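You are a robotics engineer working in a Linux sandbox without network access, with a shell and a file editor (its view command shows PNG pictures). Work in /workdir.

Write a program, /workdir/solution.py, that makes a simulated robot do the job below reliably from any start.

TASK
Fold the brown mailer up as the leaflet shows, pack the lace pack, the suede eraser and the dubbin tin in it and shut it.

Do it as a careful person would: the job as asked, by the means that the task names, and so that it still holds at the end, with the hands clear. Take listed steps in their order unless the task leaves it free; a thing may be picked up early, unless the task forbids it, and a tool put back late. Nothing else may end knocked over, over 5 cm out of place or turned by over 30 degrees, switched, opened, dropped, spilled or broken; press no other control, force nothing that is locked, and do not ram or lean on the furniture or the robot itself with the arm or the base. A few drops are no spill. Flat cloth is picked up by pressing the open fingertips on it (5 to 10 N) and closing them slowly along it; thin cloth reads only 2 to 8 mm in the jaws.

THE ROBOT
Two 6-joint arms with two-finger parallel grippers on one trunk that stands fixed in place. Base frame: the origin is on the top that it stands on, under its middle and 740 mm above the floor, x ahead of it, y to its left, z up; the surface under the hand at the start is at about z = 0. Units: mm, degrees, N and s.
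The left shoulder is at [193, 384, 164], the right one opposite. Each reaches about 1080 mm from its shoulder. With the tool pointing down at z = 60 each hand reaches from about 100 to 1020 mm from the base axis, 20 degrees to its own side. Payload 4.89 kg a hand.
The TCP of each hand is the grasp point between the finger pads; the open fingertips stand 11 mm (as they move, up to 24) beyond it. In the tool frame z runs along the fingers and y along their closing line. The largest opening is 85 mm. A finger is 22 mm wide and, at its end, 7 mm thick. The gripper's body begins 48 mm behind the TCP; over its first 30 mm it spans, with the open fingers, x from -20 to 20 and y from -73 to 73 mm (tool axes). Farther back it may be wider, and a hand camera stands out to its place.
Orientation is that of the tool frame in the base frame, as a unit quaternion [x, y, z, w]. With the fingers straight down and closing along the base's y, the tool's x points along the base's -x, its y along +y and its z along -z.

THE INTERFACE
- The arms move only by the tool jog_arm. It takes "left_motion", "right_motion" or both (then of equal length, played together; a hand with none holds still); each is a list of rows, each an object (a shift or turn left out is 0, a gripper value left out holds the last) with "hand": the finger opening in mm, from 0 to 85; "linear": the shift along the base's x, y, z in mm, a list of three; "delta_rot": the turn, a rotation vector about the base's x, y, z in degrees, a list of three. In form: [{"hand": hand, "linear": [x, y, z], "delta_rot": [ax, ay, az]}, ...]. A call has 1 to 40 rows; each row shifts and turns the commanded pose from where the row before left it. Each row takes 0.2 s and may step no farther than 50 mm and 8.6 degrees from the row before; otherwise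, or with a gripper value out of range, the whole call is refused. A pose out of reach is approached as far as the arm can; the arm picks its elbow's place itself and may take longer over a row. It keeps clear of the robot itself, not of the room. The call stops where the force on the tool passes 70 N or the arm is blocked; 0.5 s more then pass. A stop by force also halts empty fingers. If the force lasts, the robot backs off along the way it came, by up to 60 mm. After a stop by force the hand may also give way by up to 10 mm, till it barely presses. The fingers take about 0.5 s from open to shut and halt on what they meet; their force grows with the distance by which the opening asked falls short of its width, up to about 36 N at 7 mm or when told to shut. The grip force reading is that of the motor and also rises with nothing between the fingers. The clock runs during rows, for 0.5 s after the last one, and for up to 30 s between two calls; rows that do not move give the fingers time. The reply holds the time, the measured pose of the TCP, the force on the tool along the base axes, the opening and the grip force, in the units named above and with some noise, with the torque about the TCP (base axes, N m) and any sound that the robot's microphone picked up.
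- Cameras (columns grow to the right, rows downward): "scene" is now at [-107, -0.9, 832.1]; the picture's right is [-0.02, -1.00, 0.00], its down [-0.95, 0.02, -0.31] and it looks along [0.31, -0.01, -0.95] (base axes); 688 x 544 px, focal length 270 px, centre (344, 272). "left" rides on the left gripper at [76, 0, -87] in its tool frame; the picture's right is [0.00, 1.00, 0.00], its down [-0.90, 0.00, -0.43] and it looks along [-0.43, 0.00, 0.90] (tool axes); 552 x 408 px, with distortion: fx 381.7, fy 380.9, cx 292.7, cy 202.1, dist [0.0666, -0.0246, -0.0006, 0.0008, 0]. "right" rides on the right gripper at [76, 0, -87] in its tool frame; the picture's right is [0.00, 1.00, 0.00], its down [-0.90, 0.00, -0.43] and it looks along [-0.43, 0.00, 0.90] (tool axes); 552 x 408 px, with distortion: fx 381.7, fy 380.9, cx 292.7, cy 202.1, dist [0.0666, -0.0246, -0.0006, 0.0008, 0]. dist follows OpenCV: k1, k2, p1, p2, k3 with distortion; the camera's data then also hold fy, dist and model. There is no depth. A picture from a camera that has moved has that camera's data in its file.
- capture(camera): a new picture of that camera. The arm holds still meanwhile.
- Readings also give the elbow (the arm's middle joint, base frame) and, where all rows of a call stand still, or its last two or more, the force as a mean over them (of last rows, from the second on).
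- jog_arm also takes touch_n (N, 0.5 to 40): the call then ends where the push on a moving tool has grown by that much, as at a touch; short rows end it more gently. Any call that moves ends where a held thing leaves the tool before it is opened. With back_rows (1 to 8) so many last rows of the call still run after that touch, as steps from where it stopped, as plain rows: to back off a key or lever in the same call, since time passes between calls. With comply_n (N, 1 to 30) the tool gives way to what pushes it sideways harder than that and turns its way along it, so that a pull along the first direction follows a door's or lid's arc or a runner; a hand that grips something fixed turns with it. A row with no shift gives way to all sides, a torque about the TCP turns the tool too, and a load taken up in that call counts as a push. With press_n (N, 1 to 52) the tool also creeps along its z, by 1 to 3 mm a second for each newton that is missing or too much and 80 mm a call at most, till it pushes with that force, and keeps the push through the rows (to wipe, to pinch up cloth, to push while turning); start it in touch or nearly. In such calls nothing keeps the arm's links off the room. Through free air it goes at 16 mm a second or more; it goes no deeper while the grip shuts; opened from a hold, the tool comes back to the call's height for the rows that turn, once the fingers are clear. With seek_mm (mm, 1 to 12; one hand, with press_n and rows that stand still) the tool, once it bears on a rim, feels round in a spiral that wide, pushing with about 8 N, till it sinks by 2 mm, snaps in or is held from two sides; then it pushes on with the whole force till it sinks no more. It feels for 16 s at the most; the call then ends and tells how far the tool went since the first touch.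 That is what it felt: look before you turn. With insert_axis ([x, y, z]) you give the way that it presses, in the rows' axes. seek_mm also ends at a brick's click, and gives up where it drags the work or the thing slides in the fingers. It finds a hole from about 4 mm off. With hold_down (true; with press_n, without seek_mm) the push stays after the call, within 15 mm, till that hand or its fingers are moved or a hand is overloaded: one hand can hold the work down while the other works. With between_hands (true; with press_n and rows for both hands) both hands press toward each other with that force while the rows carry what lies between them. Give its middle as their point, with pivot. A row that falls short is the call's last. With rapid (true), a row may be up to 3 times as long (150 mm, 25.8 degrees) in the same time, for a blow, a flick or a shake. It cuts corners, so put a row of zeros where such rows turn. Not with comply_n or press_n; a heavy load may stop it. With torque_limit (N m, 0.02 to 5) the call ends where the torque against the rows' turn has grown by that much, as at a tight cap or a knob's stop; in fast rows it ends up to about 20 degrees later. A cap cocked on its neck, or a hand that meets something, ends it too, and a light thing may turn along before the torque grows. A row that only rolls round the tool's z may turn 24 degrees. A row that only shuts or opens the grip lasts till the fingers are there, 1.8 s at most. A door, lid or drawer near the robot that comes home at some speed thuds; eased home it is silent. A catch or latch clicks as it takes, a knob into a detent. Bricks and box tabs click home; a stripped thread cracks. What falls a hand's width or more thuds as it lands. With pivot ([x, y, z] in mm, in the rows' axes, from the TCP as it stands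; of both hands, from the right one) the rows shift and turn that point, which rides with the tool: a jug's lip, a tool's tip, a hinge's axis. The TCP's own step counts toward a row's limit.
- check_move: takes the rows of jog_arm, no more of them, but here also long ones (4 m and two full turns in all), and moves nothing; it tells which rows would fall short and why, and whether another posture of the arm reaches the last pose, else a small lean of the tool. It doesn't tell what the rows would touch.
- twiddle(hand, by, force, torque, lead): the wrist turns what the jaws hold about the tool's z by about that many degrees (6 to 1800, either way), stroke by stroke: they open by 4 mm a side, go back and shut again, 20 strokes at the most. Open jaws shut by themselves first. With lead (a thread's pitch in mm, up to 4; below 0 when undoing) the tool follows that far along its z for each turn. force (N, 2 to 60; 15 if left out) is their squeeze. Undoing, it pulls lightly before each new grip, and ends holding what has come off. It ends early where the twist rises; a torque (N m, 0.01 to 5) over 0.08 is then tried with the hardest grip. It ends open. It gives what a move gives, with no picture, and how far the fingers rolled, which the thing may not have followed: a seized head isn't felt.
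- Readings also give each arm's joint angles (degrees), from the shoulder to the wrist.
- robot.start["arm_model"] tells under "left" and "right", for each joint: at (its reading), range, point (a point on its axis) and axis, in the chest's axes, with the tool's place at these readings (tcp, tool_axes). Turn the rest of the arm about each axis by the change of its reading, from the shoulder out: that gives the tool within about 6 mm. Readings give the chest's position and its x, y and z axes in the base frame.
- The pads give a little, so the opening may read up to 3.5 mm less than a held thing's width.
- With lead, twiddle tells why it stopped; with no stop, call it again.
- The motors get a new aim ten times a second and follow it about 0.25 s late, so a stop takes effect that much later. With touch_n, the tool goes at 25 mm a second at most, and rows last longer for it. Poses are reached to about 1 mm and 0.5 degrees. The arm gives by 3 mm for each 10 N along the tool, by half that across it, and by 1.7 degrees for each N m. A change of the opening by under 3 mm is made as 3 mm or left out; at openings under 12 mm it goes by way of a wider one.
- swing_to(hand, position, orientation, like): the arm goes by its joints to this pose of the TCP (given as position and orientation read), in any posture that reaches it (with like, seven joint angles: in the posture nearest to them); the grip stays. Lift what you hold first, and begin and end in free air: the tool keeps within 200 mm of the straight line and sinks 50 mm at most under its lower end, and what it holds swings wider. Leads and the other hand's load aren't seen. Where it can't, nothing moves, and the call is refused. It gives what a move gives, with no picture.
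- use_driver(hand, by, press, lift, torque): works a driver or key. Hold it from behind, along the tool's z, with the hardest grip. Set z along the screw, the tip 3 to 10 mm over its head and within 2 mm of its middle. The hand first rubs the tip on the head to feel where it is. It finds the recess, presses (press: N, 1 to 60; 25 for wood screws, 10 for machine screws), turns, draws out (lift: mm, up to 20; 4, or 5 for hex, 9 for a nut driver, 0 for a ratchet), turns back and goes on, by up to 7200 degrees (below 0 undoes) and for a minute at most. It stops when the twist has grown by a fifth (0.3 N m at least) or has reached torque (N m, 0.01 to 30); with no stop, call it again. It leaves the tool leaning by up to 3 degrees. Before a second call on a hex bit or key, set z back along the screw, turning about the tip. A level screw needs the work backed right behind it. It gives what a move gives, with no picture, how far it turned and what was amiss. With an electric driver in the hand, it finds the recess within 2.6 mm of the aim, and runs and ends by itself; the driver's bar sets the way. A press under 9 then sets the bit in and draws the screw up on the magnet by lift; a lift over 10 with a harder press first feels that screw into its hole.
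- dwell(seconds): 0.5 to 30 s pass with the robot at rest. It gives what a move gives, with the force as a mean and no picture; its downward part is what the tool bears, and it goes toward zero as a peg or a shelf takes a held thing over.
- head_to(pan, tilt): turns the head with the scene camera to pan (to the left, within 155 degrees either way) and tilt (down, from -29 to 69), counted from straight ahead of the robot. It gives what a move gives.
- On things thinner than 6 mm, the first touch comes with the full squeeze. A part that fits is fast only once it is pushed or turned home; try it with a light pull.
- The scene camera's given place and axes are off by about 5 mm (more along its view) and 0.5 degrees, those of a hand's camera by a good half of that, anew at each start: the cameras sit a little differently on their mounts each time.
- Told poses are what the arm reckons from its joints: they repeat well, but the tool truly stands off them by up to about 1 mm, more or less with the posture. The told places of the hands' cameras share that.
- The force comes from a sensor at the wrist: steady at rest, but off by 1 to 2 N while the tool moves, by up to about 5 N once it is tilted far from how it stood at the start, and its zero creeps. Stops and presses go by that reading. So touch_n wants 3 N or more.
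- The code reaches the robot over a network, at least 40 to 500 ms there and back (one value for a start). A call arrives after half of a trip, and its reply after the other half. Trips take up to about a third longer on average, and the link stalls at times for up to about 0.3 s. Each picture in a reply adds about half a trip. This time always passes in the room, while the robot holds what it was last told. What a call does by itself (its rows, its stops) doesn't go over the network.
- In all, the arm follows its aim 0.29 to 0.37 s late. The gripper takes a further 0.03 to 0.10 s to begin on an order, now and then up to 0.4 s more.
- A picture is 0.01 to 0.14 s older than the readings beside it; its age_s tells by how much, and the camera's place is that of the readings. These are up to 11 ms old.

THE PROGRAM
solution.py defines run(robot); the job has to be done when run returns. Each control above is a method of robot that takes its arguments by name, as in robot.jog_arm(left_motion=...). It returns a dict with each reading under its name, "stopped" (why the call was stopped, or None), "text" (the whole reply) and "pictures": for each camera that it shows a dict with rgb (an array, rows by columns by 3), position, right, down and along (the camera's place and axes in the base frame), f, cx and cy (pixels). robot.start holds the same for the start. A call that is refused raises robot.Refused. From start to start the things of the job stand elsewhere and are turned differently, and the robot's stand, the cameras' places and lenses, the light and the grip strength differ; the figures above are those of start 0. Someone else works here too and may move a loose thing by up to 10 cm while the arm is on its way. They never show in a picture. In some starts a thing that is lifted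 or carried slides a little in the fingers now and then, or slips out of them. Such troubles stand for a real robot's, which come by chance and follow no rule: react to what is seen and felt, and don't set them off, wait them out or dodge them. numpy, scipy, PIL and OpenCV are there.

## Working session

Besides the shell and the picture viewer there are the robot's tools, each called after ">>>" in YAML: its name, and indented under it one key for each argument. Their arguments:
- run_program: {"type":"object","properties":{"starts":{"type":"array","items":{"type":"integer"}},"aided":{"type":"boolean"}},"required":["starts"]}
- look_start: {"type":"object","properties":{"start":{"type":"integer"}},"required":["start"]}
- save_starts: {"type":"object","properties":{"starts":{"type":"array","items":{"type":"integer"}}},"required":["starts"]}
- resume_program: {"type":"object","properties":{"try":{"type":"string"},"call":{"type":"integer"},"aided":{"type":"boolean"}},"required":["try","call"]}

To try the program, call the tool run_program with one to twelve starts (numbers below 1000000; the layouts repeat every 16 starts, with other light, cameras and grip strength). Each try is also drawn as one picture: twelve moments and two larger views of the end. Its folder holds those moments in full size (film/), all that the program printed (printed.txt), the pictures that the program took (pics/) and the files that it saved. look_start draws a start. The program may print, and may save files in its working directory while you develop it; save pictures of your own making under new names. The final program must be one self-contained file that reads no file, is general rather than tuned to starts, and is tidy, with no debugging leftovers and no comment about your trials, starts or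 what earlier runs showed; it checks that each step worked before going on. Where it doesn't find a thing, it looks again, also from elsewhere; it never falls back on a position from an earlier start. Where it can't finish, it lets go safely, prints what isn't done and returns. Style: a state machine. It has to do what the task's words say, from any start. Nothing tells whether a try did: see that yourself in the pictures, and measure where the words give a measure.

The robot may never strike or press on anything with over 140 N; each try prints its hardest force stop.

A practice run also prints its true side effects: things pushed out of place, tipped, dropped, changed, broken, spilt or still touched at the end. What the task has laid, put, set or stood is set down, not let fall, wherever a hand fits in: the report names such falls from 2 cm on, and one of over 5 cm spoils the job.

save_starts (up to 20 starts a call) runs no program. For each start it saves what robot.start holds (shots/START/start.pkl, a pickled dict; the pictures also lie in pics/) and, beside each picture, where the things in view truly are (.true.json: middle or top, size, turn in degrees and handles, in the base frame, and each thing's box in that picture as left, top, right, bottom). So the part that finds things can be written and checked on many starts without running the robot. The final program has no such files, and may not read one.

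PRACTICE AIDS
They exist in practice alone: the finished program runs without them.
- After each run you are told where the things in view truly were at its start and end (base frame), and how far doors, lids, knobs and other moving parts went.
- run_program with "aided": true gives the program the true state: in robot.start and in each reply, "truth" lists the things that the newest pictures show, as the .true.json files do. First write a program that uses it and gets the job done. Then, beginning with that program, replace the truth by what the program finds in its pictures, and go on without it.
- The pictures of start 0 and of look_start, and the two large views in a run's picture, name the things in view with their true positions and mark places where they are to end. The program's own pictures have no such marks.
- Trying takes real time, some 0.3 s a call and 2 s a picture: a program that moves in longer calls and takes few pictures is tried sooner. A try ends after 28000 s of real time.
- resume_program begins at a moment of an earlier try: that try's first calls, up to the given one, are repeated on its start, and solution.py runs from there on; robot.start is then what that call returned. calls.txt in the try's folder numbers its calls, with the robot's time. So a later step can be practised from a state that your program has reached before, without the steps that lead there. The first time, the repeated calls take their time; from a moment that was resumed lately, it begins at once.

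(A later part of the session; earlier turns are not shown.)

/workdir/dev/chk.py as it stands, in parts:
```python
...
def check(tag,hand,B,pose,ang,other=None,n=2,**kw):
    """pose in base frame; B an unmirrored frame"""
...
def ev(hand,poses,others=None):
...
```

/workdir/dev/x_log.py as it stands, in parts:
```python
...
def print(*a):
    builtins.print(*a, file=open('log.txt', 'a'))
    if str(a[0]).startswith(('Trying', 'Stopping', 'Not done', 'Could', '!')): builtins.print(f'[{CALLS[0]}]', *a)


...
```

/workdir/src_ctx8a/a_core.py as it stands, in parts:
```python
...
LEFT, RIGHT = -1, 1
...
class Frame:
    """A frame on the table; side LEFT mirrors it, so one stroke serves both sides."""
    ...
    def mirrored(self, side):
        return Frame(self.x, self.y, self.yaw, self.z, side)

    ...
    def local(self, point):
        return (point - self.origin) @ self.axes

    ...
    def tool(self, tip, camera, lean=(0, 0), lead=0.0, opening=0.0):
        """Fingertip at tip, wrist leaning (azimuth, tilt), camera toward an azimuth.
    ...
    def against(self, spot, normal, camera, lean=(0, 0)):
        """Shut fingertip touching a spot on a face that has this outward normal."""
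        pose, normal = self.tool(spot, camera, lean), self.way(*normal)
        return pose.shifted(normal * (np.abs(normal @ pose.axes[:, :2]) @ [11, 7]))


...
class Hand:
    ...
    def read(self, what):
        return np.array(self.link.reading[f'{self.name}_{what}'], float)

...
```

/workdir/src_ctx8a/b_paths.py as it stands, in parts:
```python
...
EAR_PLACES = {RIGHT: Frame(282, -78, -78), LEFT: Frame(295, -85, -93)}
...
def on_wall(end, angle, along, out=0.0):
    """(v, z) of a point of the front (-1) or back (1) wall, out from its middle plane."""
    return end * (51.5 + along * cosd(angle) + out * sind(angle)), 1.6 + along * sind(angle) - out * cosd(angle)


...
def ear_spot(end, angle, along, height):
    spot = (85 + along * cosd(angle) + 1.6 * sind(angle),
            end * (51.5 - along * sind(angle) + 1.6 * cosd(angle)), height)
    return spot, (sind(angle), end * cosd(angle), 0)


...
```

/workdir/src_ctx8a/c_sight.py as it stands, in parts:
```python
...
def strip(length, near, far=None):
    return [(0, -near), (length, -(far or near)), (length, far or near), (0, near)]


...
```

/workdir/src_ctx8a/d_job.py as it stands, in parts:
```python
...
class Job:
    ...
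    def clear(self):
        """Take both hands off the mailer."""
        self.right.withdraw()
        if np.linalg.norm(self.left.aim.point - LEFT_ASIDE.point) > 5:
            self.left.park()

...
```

```bash
cd /workdir; f() { sed -e 's/ box\[/ b[/; s/  */ /g; s/LLW=-\?0\.[0-9]//; s/RLW=-\?0\.[0-9]//; s/ t0//' | cut -c1-150; }; echo 140; awk '/start the right wall/{f=1} f' runs/058_start140/log.txt | grep -v '^ *\[[0-9]*\] l\[' | awk 'NR>21' | f | head -44;  echo 149; awk '/start the left wall/{f=1} f' runs/058_start149/log.txt | awk 'NR>19' | f | head -22
```

```text
140
 [371] r[263.1 -15.5 4.2] F[-0.1 -0.3 -0.5] o0.0 b[ 1.3 -0.8 2. ]-0.3 BW=89.1 L=-3.4 RWT=54.3
 [372] r[ 73.4 -15.6 75.5] F[ 1.8 -0.7 4. ] o83.2 b[ 0.3 -0.7 2. ]0.7 RLW=9.9 ROW=67.1 RWT=75.5 RIW=35.2
 [373] stop: stopped in row 14 (right hand): the held thing left the tool; the comm
 [373] r[ 75.1 -14.7 45.4] F[ 5.4 -0.7 10. ] o52.4 b[ 0.3 -0.7 2. ]0.7 ROW=90.4 RWT=94.5 RIW=56.1
 [374] r[ 72.1 -14.8 31.3] F[-5.6 -4.2 34.7] o61.6 b[ 0.3 -0.7 2. ]0.7 ROW=88.9 RWT=97.3 RIW=46.3
 [375] r[ 72.3 -14.7 31.2] F[-10.3 -3.6 33.1] o62.0 b[ 1.3 -0.8 2. ]0.7 t1 ROW=88.9 RWT=97.3 RIW=46.3
 [376] r[ 73.7 -14.4 31.1] F[-16. -4.8 32.1] o61.2 b[1.4 0.2 3. ]0.7 t1 ROW=88.9 RWT=97.1 RIW=47.2
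 [377] r[ 76.6 -14.1 32.7] F[-13.5 -2.4 36.2] o55.2 b[2.4 0.1 3. ]-0.3 t1 ROW=89.0 RWT=97.2 RIW=51.5
 [378] r[ 77.3 -14.3 32.5] F[-17.1 -4.3 37.9] o55.2 b[2.4 0.1 3. ]-0.3 t1 ROW=89.0 RWT=97.3 RIW=52.0
 [379] r[ 77.5 -14.2 32.6] F[-16.3 -3.9 38.2] o55.2 b[2.4 0.1 3. ]-0.3 t1 ROW=89.0 RWT=97.3 RIW=51.9
 [380] r[ 77.8 -14. 32.5] F[-16.8 -2.2 42.4] o55.2 b[ 3.4 -0. 3. ]-0.3 t1 ROW=89.0 RWT=97.4 RIW=51.7
 [381] r[ 77.9 -14. 32.4] F[-16.5 -3. 44.9] o55.6 b[ 3.4 -0. 3. ]-0.3 t1 ROW=89.0 RWT=97.5 RIW=51.5
 [382] r[ 78. -13.7 32.1] F[-17. -3.6 48.6] o56.8 b[3.5 1. 3. ]-0.3 t1 ROW=89.0 RWT=97.6 RIW=50.8
 [383] r[ 77.2 -13.3 35.6] F[ 2.2 -1.3 6.6] o45.2 b[0.4 0.3 2. ]0.7 ROW=90.3 RWT=95.3 RIW=60.8
 [384] stop: stopped in row 5 (right hand): the held thing left the tool; the comma
 [384] r[ 84.8 -17.4 79.6] F[ 0.1 -0.1 0. ] o29.3 b[ 1.3 -0.8 2. ]-0.3 RLW=9.9 ROW=62.9 RWT=62.2 RIW=50.2
 [385] r[ 85.1 -12.5 99.9] F[ 0.2 -0.5 -0.9] o0.0 b[ 1.3 -0.8 2. ]-0.3 RLW=9.9 RWT=57.4 RIW=47.7
 [386] r[ 84.5 -12.3 78.9] F[0.1 0.2 0.9] o0.0 b[ 1.3 -0.8 2. ]-0.3 RLW=9.9 ROW=49.2 RWT=64.9 RIW=52.7
 [387] r[ 84. -12.2 77.9] F[ 1.3 -3.6 14.2] o0.0 b[ 1.3 -0.8 2. ]-0.3 RLW=9.9 ROW=49.4 RWT=64.7 RIW=53.0
 [388] r[ 84.2 -12.2 92.3] F[ 0.2 -0. -0.8] o0.0 b[ 1.3 -0.8 2. ]-0.3 RLW=9.9 RWT=58.1 RIW=48.2
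 [389] r[ 84.7 -11.8 284.2] F[ 0.2 -0.4 -0.7] o0.0 b[ 1.3 -0.8 2. ]-0.3 BW=89.1 L=-3.4
 [390] r[346.3 23.2 284.6] F[-0.3 -0.6 -0.3] o0.0 b[ 1.3 -0.8 2. ]-0.3 BW=89.1 L=-3.4
 [391] r[346.4 24.4 290.6] F[ 0.5 -0.1 -0.6] o0.0 b[ 1.3 -0.8 2. ]-0.3 BW=89.1 L=-3.4
Trying to lock the right wall: the tab did not click.
[397] 939s lock the right wall: (296,3,-85) e[ 1.5 1.8 -0. ] ag0.96 ROW=48 RWT=91/57 RIW=90/48
 [398] r[346.3 24.5 302.8] F[-0. -0.5 0.3] o0.0 b[ 1.6 -1.7 2. ]0.0 L=-3.4 RLW=9.9 RWT=57.3
 [401] r[ 97.4 -16.8 100.7] F[-0.3 -1.3 -0.1] o85.3 b[1.8 0.3 2. ]0.0 RLW=9.9 ROW=49.3 RWT=57.3 RIW=47.6
 [402] r[ 75.7 -15. 32.8] F[ 1.4 -0.5 2.5] o31.2 b[1.8 0.3 2. ]0.0 ROW=90.1 RWT=89.1 RIW=69.5
 [403] r[ 77.5 -15.2 20.4] F[ 3.5 -0.5 1.1] o26.0 b[0.8 0.4 2. ]0.0 ROW=90.1 RWT=89.7 RIW=73.8
 [404] r[ 80.3 -15.2 21.1] F[2.4 0.4 0.1] o21.1 b[0.8 0.4 2. ]0.0 ROW=89.2 RWT=82.7 RIW=85.5
 [405] r[ 82.8 -15.4 21.5] F[2.2 0.2 2.4] o16.4 b[0.8 0.4 2. ]0.0 ROW=89.5 RWT=73.6 RIW=99.4
 [406] r[ 84.3 -15.3 21.7] F[ 1.8 -0.4 2.5] o13.6 b[0.8 0.4 2. ]0.0 ROW=89.7 RWT=70.5 RIW=105.1
 [407] r[ 84.7 -15.2 21.7] F[ 2.7 -1.1 5.4] o12.7 b[0.8 0.4 2. ]0.0 ROW=89.8 RWT=69.8 RIW=106.7
 [408] r[ 85.6 -15. 21. ] F[ 2.4 -0.9 7. ] o10.8 b[0.8 0.4 2. ]0.0 ROW=89.9 RWT=69.4 RIW=109.2
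 [409] heard: click
 [409] r[ 86.1 -15.2 19.4] F[ 4. -0. 7.7] o9.2 b[0.8 0.4 2. ]0.0 ROW=90.3 RWT=79.6 RIW=100.6
 [410] r[ 86.2 -15.1 19.2] F[ 2.8 -2.1 11.1] o9.2 b[0.8 0.4 2. ]0.0 ROW=90.1 RWT=79.7 RIW=100.6
 [411] r[ 86.3 -15.1 19.2] F[-0.5 -0.8 -0.1] o22.0 b[1.8 0.3 2. ]0.0 ROW=89.7 RWT=79.8 RIW=99.5
 [412] r[ 85.5 -11.1 99.6] F[-0.3 -0.7 0.1] o0.0 b[1.8 0.3 2. ]0.0 RLW=9.9 ROW=89.7 RWT=79.8 RIW=99.5
 [413] r[ 85.4 -11.2 79.1] F[ 0.3 -0.1 0.9] o0.0 b[1.8 0.3 2. ]0.0 RLW=9.9 ROW=89.7 RWT=79.8 RIW=99.5
 [414] r[ 84.9 -11.1 77.4] F[-0.5 -2.7 15.1] o0.0 b[1.8 0.3 2. ]0.0 RLW=9.9 ROW=89.6 RWT=92.2 RIW=87.2
 [415] r[ 85.9 -11.3 92. ] F[ 0.3 -0.2 -1.1] o0.0 b[1.8 0.3 2. ]0.0 RLW=9.9 ROW=89.6 RWT=92.2 RIW=87.2
 [416] r[ 85.7 -11.6 285.1] F[ 0.6 -0.4 -0.4] o0.0 b[1.8 0.3 2. ]0.0 BW=89.3 L=-3.4
 [417] r[347. 24.3 284.9] F[ 0.1 -0.2 -0.1] o0.0 b[1.8 0.3 2. ]0.0 BW=89.3 L=-3.4 RIW=87.2
149
Trying to lock the left wall: the tab did not click.
[277] 633s lock the left wall: (285,-86,-92) e[-1. 0.3 0.6] ag0.86 BW=86/86 LBE=67/89 LOW=89/90 LWT=86/70 LIW=90/107
 [278] r[ 36.9 65.1 218. ] F[-0.8 -0.3 1.1] o85.3 b[0.3 1. 2. ]-0.6 BW=85.5 L=1.3  LWT=69.7 LIW=107.0
 [279] r[ 35.2 64.3 205.4] F[-0.1 0.1 1. ] o2.7 b[0.3 0. 2. ]-0.6 BW=85.6 L=1.3  LWT=69.7 LIW=107.0
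 [280] r[ 34.7 52. 206.6] F[-0.5 0.3 0.6] o2.7 b[-0.6 -3. 2. ]-0.6 BW=86.9 L=2.2  LWT=69.7 LIW=106.9
 [281] l[-97.6 -16.3 100.1] F[ 0.9 1. -0.7] o85.3 b[-0.5 -4. 2. ]-0.6 BW=87.0 L=2.1  LOW=89.7 LWT=69.8 LIW=106.6
 [282] l[-75.6 -15.4 33.2] F[ 0.2 -0.2 0.4] o31.5 b[-0.5 -4. 2. ]-0.6 BW=87.5 L=1.4  LOW=89.0 LWT=73.8 LIW=86.3
 [283] l[-76.9 -15.2 20.9] F[-0.3 -0.1 -0.5] o23.5 b[ 0.4 -3. 2. ]0.4 BW=87.9 L=1.4  LOW=89.4 LWT=75.7 LIW=90.5
 [284] l[-79.6 -15.4 20.3] F[ 0.9 0.8 -0.4] o18.9 b[ 0.4 -3. 2. ]0.4 BW=87.9 L=1.2  LOW=89.3 LWT=77.3 LIW=93.4
 [285] l[-82.6 -15.3 20.8] F[ 1.4 0.2 -0.5] o14.1 b[ 0.4 -3. 2. ]0.4 BW=88.0 L=1.0  LOW=89.6 LWT=70.6 LIW=104.7
 [286] l[-83.8 -15.2 20.9] F[ 0.7 0.4 -0.6] o11.5 b[ 0.4 -3. 2. ]-0.6 BW=88.0 L=1.0  LOW=89.8 LWT=69.4 LIW=108.3
 [287] l[-84.5 -14.8 20.6] F[1.6 0.1 1.6] o9.2 b[ 0.4 -3. 2. ]-0.6 BW=88.1 L=1.1  LOW=90.0 LWT=69.5 LIW=110.5
 [288] l[-85.2 -15.4 18.6] F[ 1.3 -0.1 -0.2] o9.2 b[-0.6 -3. 2. ]-0.6 BW=88.2 L=0.9  LOW=90.0 LWT=70.0 LIW=110.0
 [289] l[-85.1 -15.5 16.6] F[ 0.8 0. -1.7] o9.2 b[-0.6 -3. 2. ]-0.6 BW=88.2 L=0.8  LOW=90.0 LWT=70.6 LIW=109.4
 [290] l[-85.1 -15.6 16.5] F[ 0.1 -0.2 1.4] o9.2 b[ 0.4 -3. 2. ]-0.6 BW=88.2 L=0.8  LOW=90.0 LWT=70.7 LIW=109.4
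 [291] l[-85. -15.6 15.6] F[ 0.7 0.4 -0.7] o22.5 b[-0.6 -2. 2. ]-0.6 BW=88.2 L=0.8  LOW=89.8 LWT=73.7 LIW=105.6
 [292] l[-85.8 -11.4 99.4] F[ 1. 0.3 -1.2] o0.0 b[-0.6 -3. 2. ]-0.6 BW=88.2 L=0.8  LOW=89.8 LWT=74.3 LIW=104.9
 [293] heard: click
 [293] l[-85.8 -10.9 79.8] F[ 0.2 0.8 -0.2] o0.0 b[-0.6 -3. 2. ]-0.6 BW=88.3 L=0.9  LOW=89.7 LWT=80.3 LIW=99.1
 [294] l[-84.7 -11.1 78.2] F[ 0.2 -0.1 14.3] o0.0 b[ 0.4 -3. 2. ]-0.6 BW=88.4 L=0.8  LOW=90.1 LWT=90.2 LIW=89.2
 [295] l[-85.9 -11.7 92.3] F[-0.1 0.5 -1.2] o0.0 b[ 0.4 -2. 2. ]-0.6 BW=88.5 L=0.7  LOW=89.6 LWT=90.2 LIW=89.2
 [296] l[-86.5 -11.6 284.1] F[ 0.3 0.1 -0.9] o0.0 b[ 0.4 -2. 2. ]-0.6 BW=88.5 L=0.7  LWT=90.2 LIW=89.2
```

```bash
cd /workdir; f() { sed -e 's/ box\[/ b[/; s/  */ /g; s/ t0//' | cut -c1-150; }; echo 140 ears; awk '/fold the front wall/{f=1} f' runs/058_start140/log.txt | f | head -32; grep -H -E 'LW=([2-9]|[1-9][0-9])' runs/058_*/log.txt | cut -d: -f1 | uniq -c
```

```text
140 ears
[213] 517s fold the front wall: (289,-78,-77) e[-0.7 0.7 -0.3] ag0.92 FW=86/86 LFE=-16/-16 RFE=-16/-16
 [218] r[199.3 75.6 290.1] F[-0.5 -0.9 -0.3] o0.0 b[2.2 0.6 2. ]0.0 BW=78.8 L=0.7 RFE=-16.3
 [219] r[187.1 85.7 66.3] F[-1.4 -0.5 -0.4] o0.0 b[2.2 0.6 2. ]0.0 BW=78.4 RLW=-0.0 RBE=-12.2
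 [220] r[116.9 85.3 16.5] F[-0.6 -0.2 -0.3] o0.0 b[2.2 0.6 2. ]0.0 BW=78.2 RLW=-0.0 RBE=-10.7
 [221] r[124.5 44.9 15.4] F[-0.5 1.4 -1.6] o0.0 b[ 2.9 -0.6 2. ]-1.0 BW=92.2 RLW=-0.0 RBE=23.8 RFE=-16.3
 [222] r[101.8 21.7 15.2] F[ 1. 0.3 -0.7] o0.0 b[ 2. -0.4 3. ]0.0 t1 BW=92.3 RLW=0.6 RBE=78.6 RFE=-16.3
 [223] r[71.2 20. 15.6] F[ 0.8 -1.1 0. ] o0.0 b[1.2 0.8 2. ]0.0 BW=79.2 RLW=7.1 RBE=127.1 RFE=-16.3
 [224] r[88.2 18. 16. ] F[-0.5 -1.4 -0.2] o0.0 b[1.2 0.8 2. ]0.0 BW=77.2 RLW=7.1 RBE=100.7 RFE=-16.3
 [225] r[107.9 25.3 15.4] F[-1.2 -1.1 -0.4] o0.0 b[1.2 0.8 2. ]0.0 BW=77.1 RLW=7.1 RBE=70.3 RFE=-16.3
 [226] r[120.5 37.4 15.3] F[-0.7 -1.6 -0.6] o0.0 b[2.2 0.6 2. ]0.0 BW=77.0 RLW=7.1 RBE=64.7 RFE=-16.3
 [227] r[170.2 27.8 55.8] F[-1.4 -0.7 -1.2] o0.0 b[2.2 0.6 2. ]0.0 BW=76.9 RLW=7.1 RBE=64.7 RFE=-16.3
 [228] r[158.4 9.5 289.2] F[-0.8 -1.3 -0.8] o0.0 b[2.2 0.6 2. ]0.0 BW=76.8 L=0.2 RBE=64.7 RFE=-16.3
 [229] r[ 97.3 -83. 209.1] F[-0.1 -0.4 -0.4] o0.0 b[2.2 0.6 2. ]0.0 BW=76.7 L=0.2 RBE=64.7 RFE=-16.3
 [230] r[ 96.8 -83.3 47.7] F[ 0.5 -0.4 0.1] o0.0 b[2.2 0.6 2. ]0.0 BW=76.6 RBE=64.7 RFE=-16.3
 [231] r[117.5 -48.8 47.3] F[-0.3 -3.2 -0.8] o0.0 b[0.4 2. 2. ]1.0 BW=76.2 RBE=64.7 RFE=26.0
 [232] r[ 95.5 -19.9 47.4] F[ 2.5 -1.7 -0.2] o0.0 b[0.2 1. 2. ]1.0 BW=76.0 RLW=7.1 RBE=64.7 RFE=95.7
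 [233] r[ 72.3 -20.2 47.3] F[ 1.8 0.8 -0.2] o0.0 b[1.2 0.8 2. ]0.0 BW=75.8 L=0.2 RLW=7.1 RBE=64.7 RFE=140.7
 [234] r[ 58.5 -33.6 47.4] F[ 1.5 2.8 -1. ] o0.0 b[ 2. -0.4 2. ]-1.0 BW=75.7 RLW=7.1 RBE=64.7 RFE=172.0
 [235] r[ 84.1 -18. 47.7] F[-0. -0. -0.1] o0.0 b[ 2. -0.4 2. ]0.0 BW=75.6 RLW=7.1 RBE=64.7 RFE=118.2
 [236] r[106.2 -26.4 47.6] F[ 0.3 0.1 -0.2] o0.0 b[2.2 0.6 2. ]0.0 BW=75.6 RLW=7.1 RBE=64.7 RFE=89.6
 [237] r[106.7 -26. 67.7] F[ 0.4 -0.5 -0.8] o0.0 b[2.2 0.6 2. ]0.0 BW=75.6 RLW=7.1 RBE=64.7 RFE=89.6
 [238] r[106.2 -26.2 289.9] F[ 0.3 -0.2 -0.7] o0.0 b[2.2 0.6 2. ]0.0 BW=75.5 L=0.1 RBE=64.7 RFE=89.6
 [239] r[270.9 12. 290.2] F[-0.4 -0.2 -0.4] o0.0 b[2.2 0.6 2. ]0.0 BW=75.5 L=0.1 RBE=64.7 RFE=89.6
 [240] l[-51.7 -25.8 42.1] F[-0.1 0.7 0.6] o2.8 b[11.5 10.8 2. ]-15.0 BW=75.2 L=0.1 RBE=64.7 RFE=89.6
[246] 582s fold the right ears in: (294,-86,-93) e[-0.5 1.1 -0.2] ag0.88 BW=76/75 RBE=65/65 RFE=91/90 RLW=1/7
 [250] l[-187.2 85.9 289.3] F[-2. -0.4 0.9] o0.0 b[2. 0.1 2. ]0.0 BW=74.5 L=0.1 LFE=-16.3
 [251] l[-151.9 84.9 40.3] F[-2.4 -0. 1.1] o0.0 b[2. 0.1 2. ]0.0 BW=74.5 LLW=-0.0 LBE=-12.2
 [252] l[-116.5 85.2 15.5] F[-2. -0. 1.7] o0.0 b[2. 0.1 2. ]0.0 BW=74.8 LLW=-0.0 LBE=-9.0
 [253] l[-124.4 45.3 16.4] F[-2.6 1.9 -0.1] o0.0 b[1. 0.1 2. ]1.0 t1 BW=91.8 LLW=-0.0 LBE=23.1 LFE=-16.3
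 [254] l[-101.7 20.9 16.1] F[-3.6 0.2 0.8] o0.0 b[2. 0.1 2. ]0.0 t1 BW=91.5 LLW=-0.0 LBE=74.9 LFE=-16.3
 [255] l[-70.8 19.8 16.1] F[-4. 0.2 1.6] o0.0 b[1.9 1.1 2. ]0.0 BW=88.1 LLW=-0.0 LBE=125.2 LFE=-16.3
 [256] l[-88.2 18.1 16. ] F[-2.8 0.1 1. ] o0.0 b[1.9 1.1 2. ]0.0 BW=83.5 LLW=-0.0 LBE=96.3 LFE=-16.3
     49 runs/058_start138/log.txt
     34 runs/058_start140/log.txt
      2 runs/058_start155/log.txt
      1 runs/058_start157/log.txt
```

```bash
cd /workdir; for d in 056_start142 056_start140 057_start150 058_start150 058_start140; do f=runs/$d/log.txt; [ -f $f ] || f=runs/$d/printed.txt; echo $d; grep -E 's (lift the lid|make room|raise the lid)' $f | cut -c1-110; done; sed -n 60,100p dev/geo.py; cat dev/kin.py
```

```text
056_start142
[38] 81s lift the lid off the table: (149,-127,-129) e[-2.4  2.5  0.3] ag0.85 BW=24/24
[45] 100s make room round the mailer: (197,-119,-131) e[-1.6  1.2 -0.1] ag0.91 BW=21/21
[52] 117s make room round the mailer: (206,-116,-132) e[-0.9  1.   0.3] ag0.93
[69] 161s make room round the mailer: (213,-107,-86) e[-0.2 -0.3  0.2] ag0.91
[88] 215s raise the lid: (211,-106,-86) e[ 0.4 -1.1 -0.3] ag0.90 BW=44/42
056_start140
[37] 80s lift the lid off the table: (170,-8,-123) e[-1.1  1.4 -0. ] ag0.85 BW=24/24
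[45] 104s make room round the mailer: (212,-95,-117) e[-3.9  3.1 -0.8] ag0.90
[52] 121s make room round the mailer: (212,-110,-116) e[-4.1  2.3 -0.8] ag0.92 BW=21/22
[67] 162s make room round the mailer: (216,-105,-85) e[-3.3  1.1 -0.1] ag0.91
[74] 179s make room round the mailer: (212,-112,-85) e[-3.4  1.1 -0.7] ag0.90
[95] 231s raise the lid: (212,-112,-85) e[ 0.   0.4 -0.2] ag0.88 BW=42/42
057_start150
[34] 78s lift the lid off the table: (169,-66,-127) e[-2.1  4.1  0.1] ag0.90 BW=24/24
[41] 98s make room round the mailer: (203,-100,-125) e[1. 1. 0.] ag0.89
[48] 116s make room round the mailer: (208,-110,-124) e[ 0.4  1.3 -0.2] ag0.90 BW=20/21
[65] 159s make room round the mailer: (212,-104,-85) e[ 0.5  0.6 -0.5] ag0.12
[72] 176s make room round the mailer: (211,-111,-85) e[ 0.   0.9 -0.1] ag0.88
[91] 226s raise the lid: (209,-108,-86) e[0.8 1.  0.2] ag0.89 BW=41/41
058_start150
[33] 77s lift the lid off the table: (168,-65,-127) e[ 1.3  0.6 -0.5] ag0.98
[55] 131s lift the lid off the table: (169,-62,-128) e[1.  1.3 0.2] ag0.88 BW=23/23
[62] 151s make room round the mailer: (205,-101,-126) e[ 0.7  1.3 -0.6] ag0.89
[69] 169s make room round the mailer: (210,-111,-125) e[0.6 1.1 0.1] ag0.89
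[84] 210s make room round the mailer: (213,-104,-86) e[0.8 1.1 0.2] ag0.14
[91] 226s make room round the mailer: (211,-111,-85) e[-0.   0.8 -0.3] ag0.89
[111] 278s raise the lid: (208,-108,-86) e[ 1.   0.8 -0.2] ag0.89 BW=42/41
058_start140
[37] 82s lift the lid off the table: (169,-6,-123) e[-1.   2.2  0. ] ag0.87 BW=24/24
[44] 104s make room round the mailer: (213,-94,-117) e[-4.5  3.  -0.8] ag0.90
[51] 122s make room round the mailer: (212,-109,-116) e[-3.6  3.  -0.7] ag0.90
[68] 165s make room round the mailer: (213,-105,-85) e[-3.   1.5  0.1] ag0.09
[75] 182s make room round the mailer: (211,-112,-85) e[-3.8 -0.  -0.5] ag0.89
[94] 231s raise the lid: (209,-108,-85) e[-1.   0.8 -0.1] ag0.88 BW=42/41
    names=np.concatenate([[n]*len(p) for n,p in parts.items()])
    _c[g]=(np.vstack(list(parts.values())),names); return _c[g]
def clear(p,R,g,ang,skip=(),tipskip=(),tipr=14):
    """min clearance of the gripper (pose in the box frame) to each panel"""
    X0,names=grip(g); X=p+X0@R.T; out=[]; tz=kin.tipz(g)
    for n,pan in panels(ang).items():
        if n in skip: continue
        D=pdist(pan,X)
        if n in tipskip: D=np.where(X0[:,2]>tz-tipr,99,D)
        i=D.argmin(); out.append((round(float(D[i]),1),n,str(names[i])))
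    m=names!='fin'; i=X[m,2].argmin(); out.append((round(float(X[m,2][i]),1),'table',str(names[m][i])))
    return sorted(out)
def leaflet(c,yaw):
    a=np.radians(yaw); U=A(np.cos(a),np.sin(a),0); V=A(-np.sin(a),np.cos(a),0); t=np.radians(54)
    d=np.cos(t)*V+np.sin(t)*A(0,0,1); L=265/np.sin(t)
    return (A(c[0],c[1],133)-d*L/2,d,U,np.cross(U,d),np.array(rect(L,210),float))
LAY=[((152,-126),-92,(542,-4),-85),((160,-94),-93,(609,-25),-91),((153,-85),-69,(582,-55),-81),((162,-84),-58,(558,-74),-95),((137,-126),-79,(600,-42),-95),((149,-125),-92,(586,-92),-86),((167,-70),-126,(570,-106),-105),((109,-130),-95,(600,-126),-92),((174,-50),-82,(603,-7),-97),((150,-106),-107,(566,18),-85),((101,-147),-99,(597,-6),-84),((130,-126),-83,(532,-146),-90),((170,-10),-122,(597,-64),-84),((145,-105),-70,(546,-118),-82),((147,-128),-128,(569,-101),-93),((165,-76),-104,(562,-31),-86)]
LEAF=[leaflet(l[2],l[3]) for l in LAY]
def armcheck(hand,p,R,g=0,leaves=LEAF):
    r=kin.arm(hand,p,R,g)
    if r is None: return None
    q,caps=r
    X=np.vstack([p+grip(g)[0][::3]@R.T]); lf=min(pdist(l,X).min() for l in leaves)
    for k,a,b,rad in caps:
        if k in('w1','w2','w3','fa'):
            Y=a+np.linspace(0,1,6)[:,None]*(b-a); lf=min(lf,min(pdist(l,Y).min() for l in leaves)-rad)
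    low=min(min(a[2],b[2])-rad for k,a,b,rad in caps if k in('w1','w2','w3','fa'))
    return dict(q=q.round(),self=kin.selfclear(caps),post=kin.pairs([c for c in caps if c[0] not in('sh','base')],kin.POST),leaf=round(float(lf)),low=round(low),caps=caps)
if __name__=='__main__':
    for k,l in enumerate(LEAF):
        print(k,(l[0]+210*l[2]).round(),(l[0]-210*l[2]).round())
import numpy as np
Z=np.array([0,0,1.]); MIR=np.array([1,-1,1.])
def ik(hand,p,R,flip=1):
    """returns (q deg[6], capsules list) or None"""
    p=np.asarray(p,float); t=R[:,2].copy(); x=R[:,0].copy()
    if hand=='left': p=p*MIR; t=t*MIR; x=x*MIR
    B=np.array([60,-420,163.5]); W3=p-242*t; r=W3-B; rho=np.hypot(r[0],r[1])
    if rho<135: return None
    q1=np.arctan2(r[1],r[0])-np.arcsin(134/rho)
    d=np.array([np.cos(q1),np.sin(q1),0]); n=np.array([-d[1],d[0],0])
    e5=np.cross(t,n); s=np.linalg.norm(e5); e5=flip*e5/s
    q6=flip*np.arctan2(s,t@n)
    W2=W3-100*e5; a=(W2-B)@d; h=W2[2]-B[2]; L=np.hypot(a,h)
    c=(L*L-425**2-392**2)/(2*425*392)
    if abs(c)>1: return None
    q4=np.arccos(c); q2=np.arctan2(a,h)-np.arctan2(392*np.sin(q4),425+392*np.cos(q4))
    e2=np.sin(q2)*d+np.cos(q2)*Z; e3=np.sin(q2+q4)*d+np.cos(q2+q4)*Z
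    q5=q2+q4+np.pi/2-np.arctan2(e5@d,e5@Z)
    q5=(np.degrees(q5)+76.5)%360-76.5
    q7=np.arctan2(np.cross(-e5,x)@t,-e5@x)
    S=B+138*n; E=S+425*e2-131*n; W1=E+392*e3
    caps=[('sh',B-100*Z,B+20*Z,60),('ua0',S-100*n,S+20*n,60),('ua',S,S+400*e2,50),('el',E+20*n,E+140*n,55),('fa',E+10*e3,E+390*e3,38),
          ('w1',W1-20*n,W1+120*n,40),('w2',W2-20*e5,W2+100*e5,40),('w3',W3-20*t,W3+60*t,40),('body',W3+60*t,W3+125*t,39),('base',B*[1,1,0],B*[1,1,0]+20*Z,75)]
    if hand=='left': caps=[(k,a*MIR,b*MIR,r) for k,a,b,r in caps]
    return np.array([np.degrees(q1),np.degrees(q2),np.degrees(q4),q5,np.degrees(q6),np.degrees(q7)]),caps
def tipz(g): return np.interp(g,[0,20,40,60,85],[23.8,23.9,22.5,18.9,10.8])
def handcaps(p,R,g=0):
    w=g/2; tz=tipz(g); ky=np.interp(g,[0,40,85],[56,64,65]); kz=np.interp(g,[0,40,85],[-60,-70,-85])
    L=[('cam',(86,-6,-98),(86,6,-98),19),('lamp',(-45,-5,-92),(-45,5,-108),13),('palm',(0,-20,-75),(0,20,-75),22)]
    for s in (1,-1):
        L+=[('fin',(0,s*(w+4),tz-9),(0,s*(w+6),tz-40),11),('link',(0,s*(w+18),tz-46),(0,s*ky,kz),15)]
    return [(k,p+R@np.array(a,float),p+R@np.array(b,float),r) for k,a,b,r in L]
def segdist(a0,a1,b0,b1):
    d1=a1-a0; d2=b1-b0; r=a0-b0
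    a=(d1*d1).sum(-1); e=(d2*d2).sum(-1); f=(d2*r).sum(-1); c=(d1*r).sum(-1); b=(d1*d2).sum(-1)
    den=a*e-b*b; s=np.clip((b*f-c*e)/np.maximum(den,1e-9),0,1)
    t=np.clip((b*s+f)/e,0,1); s=np.clip((b*t-c)/a,0,1)
    return np.linalg.norm(a0+d1*s[...,None]-b0-d2*t[...,None],axis=-1)
def pairs(A,B):
    a0=np.array([c[1] for c in A],float)[:,None]; a1=np.array([c[2] for c in A],float)[:,None]; ar=np.array([c[3] for c in A])[:,None]
    b0=np.array([c[1] for c in B],float)[None]; b1=np.array([c[2] for c in B],float)[None]; br=np.array([c[3] for c in B])[None]
    D=segdist(a0,a1,b0,b1)-ar-br; i,j=np.unravel_index(D.argmin(),D.shape)
    return round(float(D[i,j]),0),A[i][0]+'-'+B[j][0]
POST=[('post',np.array([0,0,0.]),np.array([0,0,60.]),45),('brk',np.array([-60,0,120.]),np.array([35,0,120.]),24),('pole',np.array([0,0,120.]),np.array([-130,0,650.]),22),('pole2',np.array([-130,0,650.]),np.array([-130,0,850.]),50)]
def arm(hand,p,R,g=0,flip=1):
    r=ik(hand,p,R,flip)
    if r is None: return None
    return r[0],r[1]+handcaps(np.asarray(p,float),R,g)
def selfclear(caps):
    near=[c for c in caps if c[0] in('sh','ua0','ua','base')]
    far=[c for c in caps if c[0] not in('sh','ua0','ua','base','el','fa')]
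    a=pairs(far,near)
    b=pairs([c for c in far if c[0] not in ('w1','w2')],[c for c in caps if c[0]=='fa'])
    c=pairs([c for c in caps if c[0]=='fa'],[c for c in caps if c[0] in('sh','base','ua0')])
    return min(a,b,c)
```

```bash
cd /workdir; for s in 140 146 148 149 150 157 155 138 143; do echo == $s; awk '/move the mailer out/{f=1} /s fold the front wall/{f=0} f' runs/058_start$s/log.txt | python3 -c "
import sys,re
L=[l for l in sys.stdin]; out=[]; cur=None
for l in L:
    if l.strip().startswith(('scan','lift')): cur=[l.strip()]; out.append(cur)
    elif l.startswith('      ['):
        m=re.search(r'l\[(.*?)\] F\[(.*?)\].*box\[(.*?)\].*FW=(\S+)',l)
        if m and cur: p,F,b=[list(map(float,x.split())) for x in m.groups()[:3]]; cur.append((p[1],p[2],F[1],F[2],b[1],float(m.group(4))))
    elif 'raise the front' in l: out.append([l.strip()[:100]])
for c in out:
    if len(c)==1: print('  ',c[0]); continue
    r=c[1:]; k=next((i for i in range(1,len(r)) if r[i][1]>r[i-1][1]+8 and r[i][1]<80 and r[i-1][2]<-3),None)
    if k is None: print('  ',c[0],'?',r[-3:]); continue
    print('  ',c[0],'pre v%.1f z%.1f Fv%.1f Fz%.1f b%.1f FW%.1f'%r[k-1],'-> v%.1f z%.1f Fv%.1f Fz%.1f b%.1f FW%.1f'%r[k])
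"; done
```

```text
== 140
   scan 12 pre v-123.9 z0.2 Fv-10.9 Fz1.5 b2.7 FW0.0 -> v-121.4 z17.4 Fv-7.1 Fz-1.0 b2.7 FW13.1
   scan 17 pre v-119.7 z0.4 Fv-16.0 Fz1.3 b5.9 FW0.0 -> v-117.1 z17.7 Fv-11.3 Fz-0.6 b5.9 FW13.4
   scan 23 pre v-113.9 z0.5 Fv-21.8 Fz5.6 b9.7 FW0.0 -> v-111.0 z17.5 Fv-16.8 Fz1.2 b10.6 FW13.0
   lift 12 ? [(-114.6, 20.2, 0.5, -0.3, 9.4, 0.0), (-113.8, 290.8, 0.6, -0.4, 9.4, 0.0), (172.4, 290.2, 0.7, -0.1, 9.4, 0.0)]
   Trying to raise the front wall: the edge of the card is not there.
   [174] 421s raise the front wall: (284,-82,-77) e[ 0.4  0.5 -0.2] ag0.90
   lift 12 pre v-124.0 z0.1 Fv-10.9 Fz0.9 b2.5 FW0.0 -> v-89.9 z62.7 Fv-12.1 Fz12.6 b2.5 FW55.8
   [194] 473s raise the front wall: (287,-83,-78) e[-0.5  0.9 -0.8] ag0.91 FW=25/25
== 146
   scan 17 pre v-121.1 z0.4 Fv-17.2 Fz2.1 b4.9 FW0.0 -> v-117.9 z18.5 Fv-13.1 Fz-0.6 b4.9 FW13.5
   scan 23 pre v-115.4 z0.9 Fv-21.4 Fz2.1 b8.7 FW0.0 -> v-112.2 z18.1 Fv-17.6 Fz0.7 b9.7 FW13.3
   scan 12 pre v-114.8 z0.9 Fv-13.4 Fz-0.1 b9.7 FW0.1 -> v-112.5 z18.0 Fv-11.8 Fz-1.0 b9.7 FW13.2
   lift 22 pre v-111.7 z0.7 Fv-22.6 Fz1.9 b11.6 FW0.0 -> v-74.0 z65.7 Fv-13.5 Fz15.6 b11.6 FW59.8
   [196] 519s raise the front wall: (281,-83,-78) e[-0.1  0.8 -0.4] ag0.94 FW=27/27
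== 148
   scan 23 pre v-117.6 z-0.0 Fv-20.8 Fz2.9 b6.6 FW0.0 -> v-115.5 z15.2 Fv-16.7 Fz0.4 b6.6 FW11.7
   scan 12 pre v-117.6 z0.5 Fv-13.7 Fz0.0 b6.9 FW0.0 -> v-115.5 z15.2 Fv-10.0 Fz0.0 b6.9 FW11.4
   scan 17 pre v-115.9 z0.3 Fv-17.2 Fz0.4 b7.9 FW0.1 -> v-113.9 z14.8 Fv-12.3 Fz-0.4 b7.9 FW11.5
   lift 17 pre v-114.1 z0.0 Fv-17.6 Fz0.4 b8.8 FW0.0 -> v-80.1 z63.0 Fv-13.0 Fz14.7 b9.7 FW56.9
   [145] 333s raise the front wall: (277,-86,-76) e[-1.3 -1.6  0.5] ag0.89 FW=26/25
== 149
   scan 17 pre v-118.7 z1.1 Fv-16.2 Fz1.8 b5.4 FW0.0 -> v-116.0 z18.3 Fv-11.5 Fz-1.2 b6.3 FW13.2
   scan 23 pre v-114.9 z1.6 Fv-20.4 Fz4.1 b8.2 FW0.0 -> v-111.6 z18.6 Fv-16.8 Fz0.6 b9.2 FW13.3
   scan 12 ? [(-114.0, 21.5, 0.4, -0.8, 10.1, -0.0), (-114.3, 290.5, 0.2, -1.3, 10.1, -0.0), (174.7, 290.6, 0.2, -0.4, 10.1, -0.0)]
   Trying to raise the front wall: the edge of the card is not there.
   [130] 311s raise the front wall: (284,-82,-75) e[-0.5  0.7  0.6] ag0.88
   lift 22 pre v-117.8 z0.6 Fv-19.7 Fz3.1 b6.3 FW0.0 -> v-81.3 z65.2 Fv-14.9 Fz17.8 b7.3 FW59.0
   [154] 369s raise the front wall: (288,-83,-78) e[-1.1  0.6  0.2] ag0.84 FW=28/27
== 150
   scan 12 pre v-124.7 z0.4 Fv-12.5 Fz2.3 b1.5 FW0.0 -> v-121.9 z17.6 Fv-9.1 Fz-0.6 b1.5 FW13.4
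   scan 17 pre v-120.7 z0.5 Fv-16.9 Fz2.4 b4.3 FW0.0 -> v-118.0 z17.8 Fv-14.4 Fz0.5 b4.3 FW13.3
   scan 23 pre v-115.2 z0.6 Fv-22.0 Fz3.4 b8.4 FW0.0 -> v-112.3 z18.0 Fv-18.0 Fz1.9 b9.4 FW13.5
   lift 12 pre v-115.3 z0.9 Fv-13.2 Fz0.9 b8.1 FW0.1 -> v-80.4 z64.0 Fv-11.9 Fz13.1 b8.4 FW57.7
   [197] 481s raise the front wall: (280,-83,-77) e[ 1.2  0.7 -0.3] ag0.88 FW=28/26
== 157
   scan 23 pre v-118.7 z-0.3 Fv-20.0 Fz2.3 b6.7 FW0.0 -> v-116.8 z14.1 Fv-16.7 Fz1.0 b6.7 FW11.1
   scan 12 pre v-118.4 z0.0 Fv-14.1 Fz0.9 b6.7 FW0.1 -> v-116.4 z14.5 Fv-12.2 Fz0.1 b6.7 FW11.2
   scan 17 pre v-116.1 z0.2 Fv-19.1 Fz2.0 b8.6 FW0.0 -> v-114.1 z15.2 Fv-14.6 Fz0.4 b8.6 FW11.7
   lift 17 pre v-115.2 z0.1 Fv-18.0 Fz0.4 b8.9 FW0.1 -> v-81.6 z62.1 Fv-14.6 Fz14.8 b9.9 FW56.2
   [208] 528s raise the front wall: (278,-83,-77) e[-0.4 -0.7 -0.8] ag0.88 FW=26/25
== 155
   scan 17 pre v-120.9 z0.1 Fv-17.6 Fz1.9 b4.8 FW0.1 -> v-118.4 z15.1 Fv-15.2 Fz0.2 b4.8 FW11.5
   scan 23 pre v-115.1 z0.7 Fv-21.6 Fz2.3 b8.6 FW0.0 -> v-112.8 z15.3 Fv-18.8 Fz0.8 b9.5 FW11.3
   scan 12 pre v-115.6 z0.7 Fv-14.6 Fz2.9 b8.6 FW0.0 -> v-113.4 z15.8 Fv-11.4 Fz-0.6 b8.6 FW11.6
   lift 22 ? [(-113.5, 21.2, -0.4, 0.5, 10.5, 0.0), (-112.8, 290.2, -0.5, 0.2, 10.5, 0.0), (173.1, 290.2, -1.4, 0.4, 10.5, 0.0)]
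   Trying to raise the front wall: the left arm stopped in row 1 (right hand): the force on the tool pa
   [129] 299s raise the front wall: (283,-80,-78) e[1.2 0.9 0.3] ag0.92
   lift 22 pre v-119.3 z0.5 Fv-20.0 Fz4.2 b5.5 FW0.0 -> v-85.2 z63.1 Fv-16.2 Fz18.2 b6.5 FW56.7
   [153] 356s raise the front wall: (287,-82,-80) e[ 0.2  0.4 -0.1] ag0.90 FW=26/26
== 138
   scan 23 pre v-118.8 z0.6 Fv-19.1 Fz2.3 b5.7 FW0.0 -> v-116.6 z14.9 Fv-16.5 Fz0.4 b6.7 FW10.9
   scan 12 pre v-118.4 z0.8 Fv-12.0 Fz0.2 b6.7 FW0.0 -> v-116.5 z15.5 Fv-8.4 Fz-1.6 b6.7 FW11.4
   scan 17 pre v-117.3 z0.9 Fv-15.9 Fz2.4 b7.0 FW0.0 -> v-115.1 z15.3 Fv-12.6 Fz-0.8 b7.9 FW11.4
   lift 17 pre v-115.5 z0.7 Fv-15.9 Fz0.5 b8.9 FW0.0 -> v-82.1 z63.0 Fv-12.9 Fz12.8 b8.9 FW56.3
   [163] 450s raise the front wall: (281,-83,-76) e[ 1.5 -0.8  0.6] ag0.94 FW=27/26
== 143
   scan 12 pre v-123.6 z-0.8 Fv-12.4 Fz0.3 b1.9 FW0.1 -> v-121.9 z14.4 Fv-8.5 Fz-1.3 b2.9 FW11.8
   scan 17 pre v-119.6 z-0.4 Fv-17.1 Fz1.1 b5.7 FW0.0 -> v-117.5 z13.8 Fv-14.0 Fz-0.4 b5.7 FW11.1
   scan 23 pre v-114.0 z-0.3 Fv-20.9 Fz2.2 b9.5 FW0.0 -> v-111.6 z14.5 Fv-16.9 Fz0.4 b10.5 FW11.4
   lift 12 ? [(-114.3, 19.5, -0.9, -0.4, 10.5, 0.0), (-114.6, 290.5, -0.5, -0.4, 10.5, 0.0), (172.7, 289.6, -0.8, -0.1, 10.5, 0.0)]
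   Trying to raise the front wall: the edge of the card is not there.
   [166] 426s raise the front wall: (282,-80,-77) e[ 0.5 -0.7  0.1] ag0.86
   lift 12 pre v-124.8 z-0.6 Fv-11.8 Fz0.9 b1.6 FW0.0 -> v-87.7 z57.6 Fv-1.2 Fz-0.4 b1.6 FW2.0
   [185] 480s raise the front wall: (284,-81,-77) e[ 0.2 -0.9 -0.2] ag0.89
   lift 12 pre v-124.2 z-0.7 Fv-12.2 Fz1.4 b2.0 FW1.9 -> v-87.7 z56.3 Fv-5.8 Fz2.6 b2.9 FW59.4
   [208] 538s raise the front wall: (286,-81,-78) e[ 0.  -0.5  0.1] ag0.85 FW=28/27
```

```bash
cd /workdir; cat > tmp/t1.py <<'E'
exec(open('dev/chk.py').read())
def spot(B,bw,heading,gap=0,lean=(0,14),cam=0,along=190,side=RIGHT):
    v,z=on_wall(1,bw,along)
    return Frame(B.x,B.y,heading,side=side).tool((72.5+gap,v,z-14),cam,lean,lead=-11)
for tag,B,bw in (('fail',Frame(207,-116,-131),15),('ok',Frame(206,-116,-132),21)):
    p=spot(B,bw,B.yaw,25); print(p.point); check(tag,'right',B,p,{'B':bw})
for lean in ((0,14),(0,0),(90,10),(90,20),(60,20),(120,15),(180,8)):
  for bw in (11,22,40):
    B=Frame(205,-122,-133); pin=B.mirrored(LEFT).tool((0,0,3.2),0)
    o=[]
    for h,g in ((-133,25),(-133,0),(-110,0),(-82,0),(-82,25)):
        F=Frame(B.x,B.y,h); p=spot(B,bw,h,g,lean)
        o.append(geo.clear(F.local(p.tcp),F.axes.T@p.axes,0,{'B':bw},tipskip=('flap',),tipr=30)[0])
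    print(lean,bw,ev('right',[spot(B,bw,h,g,lean) for h,g in ((-133,25),(-133,0),(-110,0),(-82,0),(-82,25))],pin),min(o))
E
python3 tmp/t1.py
```

```text
[ 320.4 -343.8   36.8]
fail r el161 q6 76 q7 -83 self(24.0, 'w1-sh') post70.0 leaf117 low194 [(13.1, 'RW', 'fin'), (22.6, 'lid', 'fin')] 
[ 310.9 -341.6   55.7]
ok r el159 q6 76 q7 -83 self(33.0, 'link-ua0') post46.0 leaf133 low213 [(12.6, 'RW', 'fin'), (22.1, 'lid', 'fin')] 
(0, 14) 11 el163 s7 lf-2 p50 o61 (2.2, 'lid', 'fin')
(0, 14) 22 el159 s20 lf14 p25 o61 (1.0, 'lid', 'fin')
(0, 14) 40 el152 s-4 lf68 p39 o59 (0.7, 'lid', 'fin')
(0, 0) 11 el157 s48 lf-2 p147 o60 (2.3, 'lid', 'fin')
(0, 0) 22 el153 s71 lf19 p131 o61 (0.8, 'lid', 'fin')
(0, 0) 40 el148 s67 lf74 p152 o64 (1.4, 'lid', 'fin')
(90, 10) 11 el152 s78 lf-2 p164 o59 (3.4, 'lid', 'fin')
(90, 10) 22 el149 s82 lf4 p136 o59 (2.9, 'lid', 'fin')
(90, 10) 40 el144 s67 lf58 p121 o60 (-1.3, 'flap', 'link')
(90, 20) 11 el147 s84 lf-2 p181 o59 (5.2, 'lid', 'fin')
(90, 20) 22 el144 s84 lf-1 p166 o59 (-1.6, 'flap', 'link')
(90, 20) 40 el141 s73 lf41 p125 o59 (-1.5, 'flap', 'fin')
(60, 20) 11 el153 s69 lf-2 p171 o61 (4.5, 'lid', 'fin')
(60, 20) 22 el150 s53 lf-1 p122 o61 (2.7, 'flap', 'link')
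(60, 20) 40 el145 s35 lf41 p68 o60 (-0.5, 'flap', 'link')
(120, 15) 11 el147 s84 lf-2 p182 o61 (3.9, 'lid', 'fin')
(120, 15) 22 el144 s84 lf0 p166 o62 (2.9, 'flap', 'link')
(120, 15) 40 el140 s84 lf55 p152 o65 (-1.0, 'flap', 'link')
(180, 8) 11 el152 s75 lf-2 p172 o61 (2.4, 'lid', 'fin')
(180, 8) 22 el149 s84 lf20 p162 o57 (0.9, 'lid', 'fin')
(180, 8) 40 el144 s84 lf74 p181 o61 (1.3, 'flap', 'link')
```

```bash
cd /workdir; cat > tmp/t2.py <<'E'
exec(open('dev/chk.py').read())
def pose(M,a,cam,az,tilt,h=16):
    along=np.interp(a,[20,70],[39,33])
    return M.against(*ear_spot(1,a,along,h),cam,(az,tilt))
B=EAR_PLACES[RIGHT]
def cl(p,a,bw):
    ang={'B':bw,'RBE':a,'F':87,'RFE':-16,'LFE':-16,'LBE':-12,'lid':0.5}
    return geo.clear(B.local(p.tcp),B.axes.T@p.axes,0,ang,skip=('RBE',),tipskip=('floor','RO'))
print('now')
for a in range(20,136,15):
    cam=np.interp(a,[50,110],[-5,-18]); p=pose(B,a,cam,-5,45)
    print(a,cl(p,a,94)[:3])
for a in range(35,136,20):
    R=[]
    for cam in range(-40,41,10):
        for az in range(-30,6,5):
            for tilt in (40,45,50,55,60):
                p=pose(B,a,cam,az,tilt); c=[x for x in cl(p,a,94) if x[1] not in('floor','RO','table')]; t=[x for x in cl(p,a,94) if x[1] in('RO','RT','RI','table')]
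                R.append((min(c[0][0],t[0][0]+8),cam,az,tilt,c[0][1:],t[0]))
    R.sort(reverse=True); print(a); [print('   ',r) for r in R[:5]]
E
time python3 tmp/t2.py
```

```text
now
20 [(15.5, 'RO', 'fin'), (17.0, 'RW', 'lamp'), (18.7, 'table', 'cam')]
35 [(14.5, 'RW', 'lamp'), (15.5, 'RO', 'fin'), (18.7, 'table', 'cam')]
50 [(10.1, 'RW', 'lamp'), (15.5, 'RO', 'fin'), (18.7, 'table', 'cam')]
65 [(4.7, 'RW', 'lamp'), (15.1, 'RO', 'fin'), (17.5, 'RI', 'cam')]
80 [(-1.5, 'RW', 'lamp'), (14.2, 'RI', 'cam'), (14.8, 'RO', 'fin')]
95 [(-1.0, 'RW', 'lamp'), (13.8, 'RI', 'cam'), (14.5, 'RO', 'fin')]
110 [(-0.6, 'RW', 'lamp'), (14.2, 'RI', 'cam'), (14.3, 'RO', 'fin')]
125 [(-0.8, 'RW', 'lamp'), (12.1, 'B', 'link'), (14.2, 'RI', 'cam')]
35
    (22.0, 0, -25, 40, ('RW', 'palm'), (15.8, 'RO', 'fin'))
    (21.7, -10, -30, 45, ('RT', 'link'), (14.1, 'RO', 'fin'))
    (21.0, 0, -20, 45, ('RT', 'link'), (14.1, 'RO', 'fin'))
    (20.4, 30, 5, 45, ('RI', 'link'), (14.0, 'RO', 'fin'))
    (20.4, 20, -5, 45, ('RI', 'link'), (14.0, 'RO', 'fin'))
55
    (22.3, -10, -25, 40, ('RW', 'lamp'), (16.0, 'RO', 'fin'))
    (22.1, 0, -20, 45, ('RI', 'cam'), (14.1, 'RO', 'fin'))
    (21.6, 10, -10, 45, ('RT', 'link'), (14.1, 'RO', 'fin'))
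    (21.0, 0, -15, 45, ('RI', 'cam'), (14.2, 'RO', 'fin'))
    (20.4, 20, 0, 45, ('RW', 'palm'), (14.1, 'RO', 'fin'))
75
    (18.5, -10, -20, 40, ('RW', 'palm'), (16.2, 'RO', 'fin'))
    (16.5, -40, 5, 50, ('RT', 'link'), (11.9, 'RO', 'fin'))
    (15.3, 10, -5, 45, ('RI', 'cam'), (14.2, 'RO', 'fin'))
    (15.2, 0, -15, 45, ('RI', 'cam'), (14.2, 'RO', 'fin'))
    (15.1, 0, -10, 40, ('RW', 'palm'), (16.2, 'RO', 'fin'))
95
    (13.9, 0, -5, 45, ('RW', 'body'), (14.1, 'RI', 'cam'))
    (13.0, -10, -10, 45, ('RW', 'lamp'), (15.5, 'RI', 'cam'))
    (13.0, -10, -15, 45, ('RFE', 'link'), (14.1, 'RI', 'cam'))
    (11.9, 0, -10, 45, ('RW', 'palm'), (13.8, 'RI', 'cam'))
    (11.6, -10, -15, 40, ('RW', 'palm'), (16.6, 'RO', 'fin'))
115
    (12.4, -10, -10, 45, ('RFE', 'link'), (15.5, 'RI', 'cam'))
    (10.5, 40, -30, 50, ('RW', 'link'), (12.8, 'RO', 'fin'))
    (9.2, -40, 5, 55, ('RI', 'link'), (9.2, 'RI', 'link'))
    (8.7, -40, 0, 55, ('RW', 'lamp'), (9.9, 'RO', 'fin'))
    (7.5, 40, -30, 55, ('RI', 'link'), (7.5, 'RI', 'link'))
135
    (7.6, -40, 5, 55, ('RW', 'body'), (9.2, 'RI', 'link'))
    (5.7, 40, -30, 50, ('RW', 'link'), (12.8, 'RO', 'fin'))
    (5.5, -10, -10, 45, ('RW', 'palm'), (15.5, 'RI', 'cam'))
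    (5.2, 30, -30, 55, ('RFE', 'lamp'), (7.5, 'RO', 'link'))
    (5.1, 40, -25, 55, ('RW', 'link'), (7.4, 'RO', 'link'))
real	1m16.676s
user	1m11.107s
sys	0m5.674s
```

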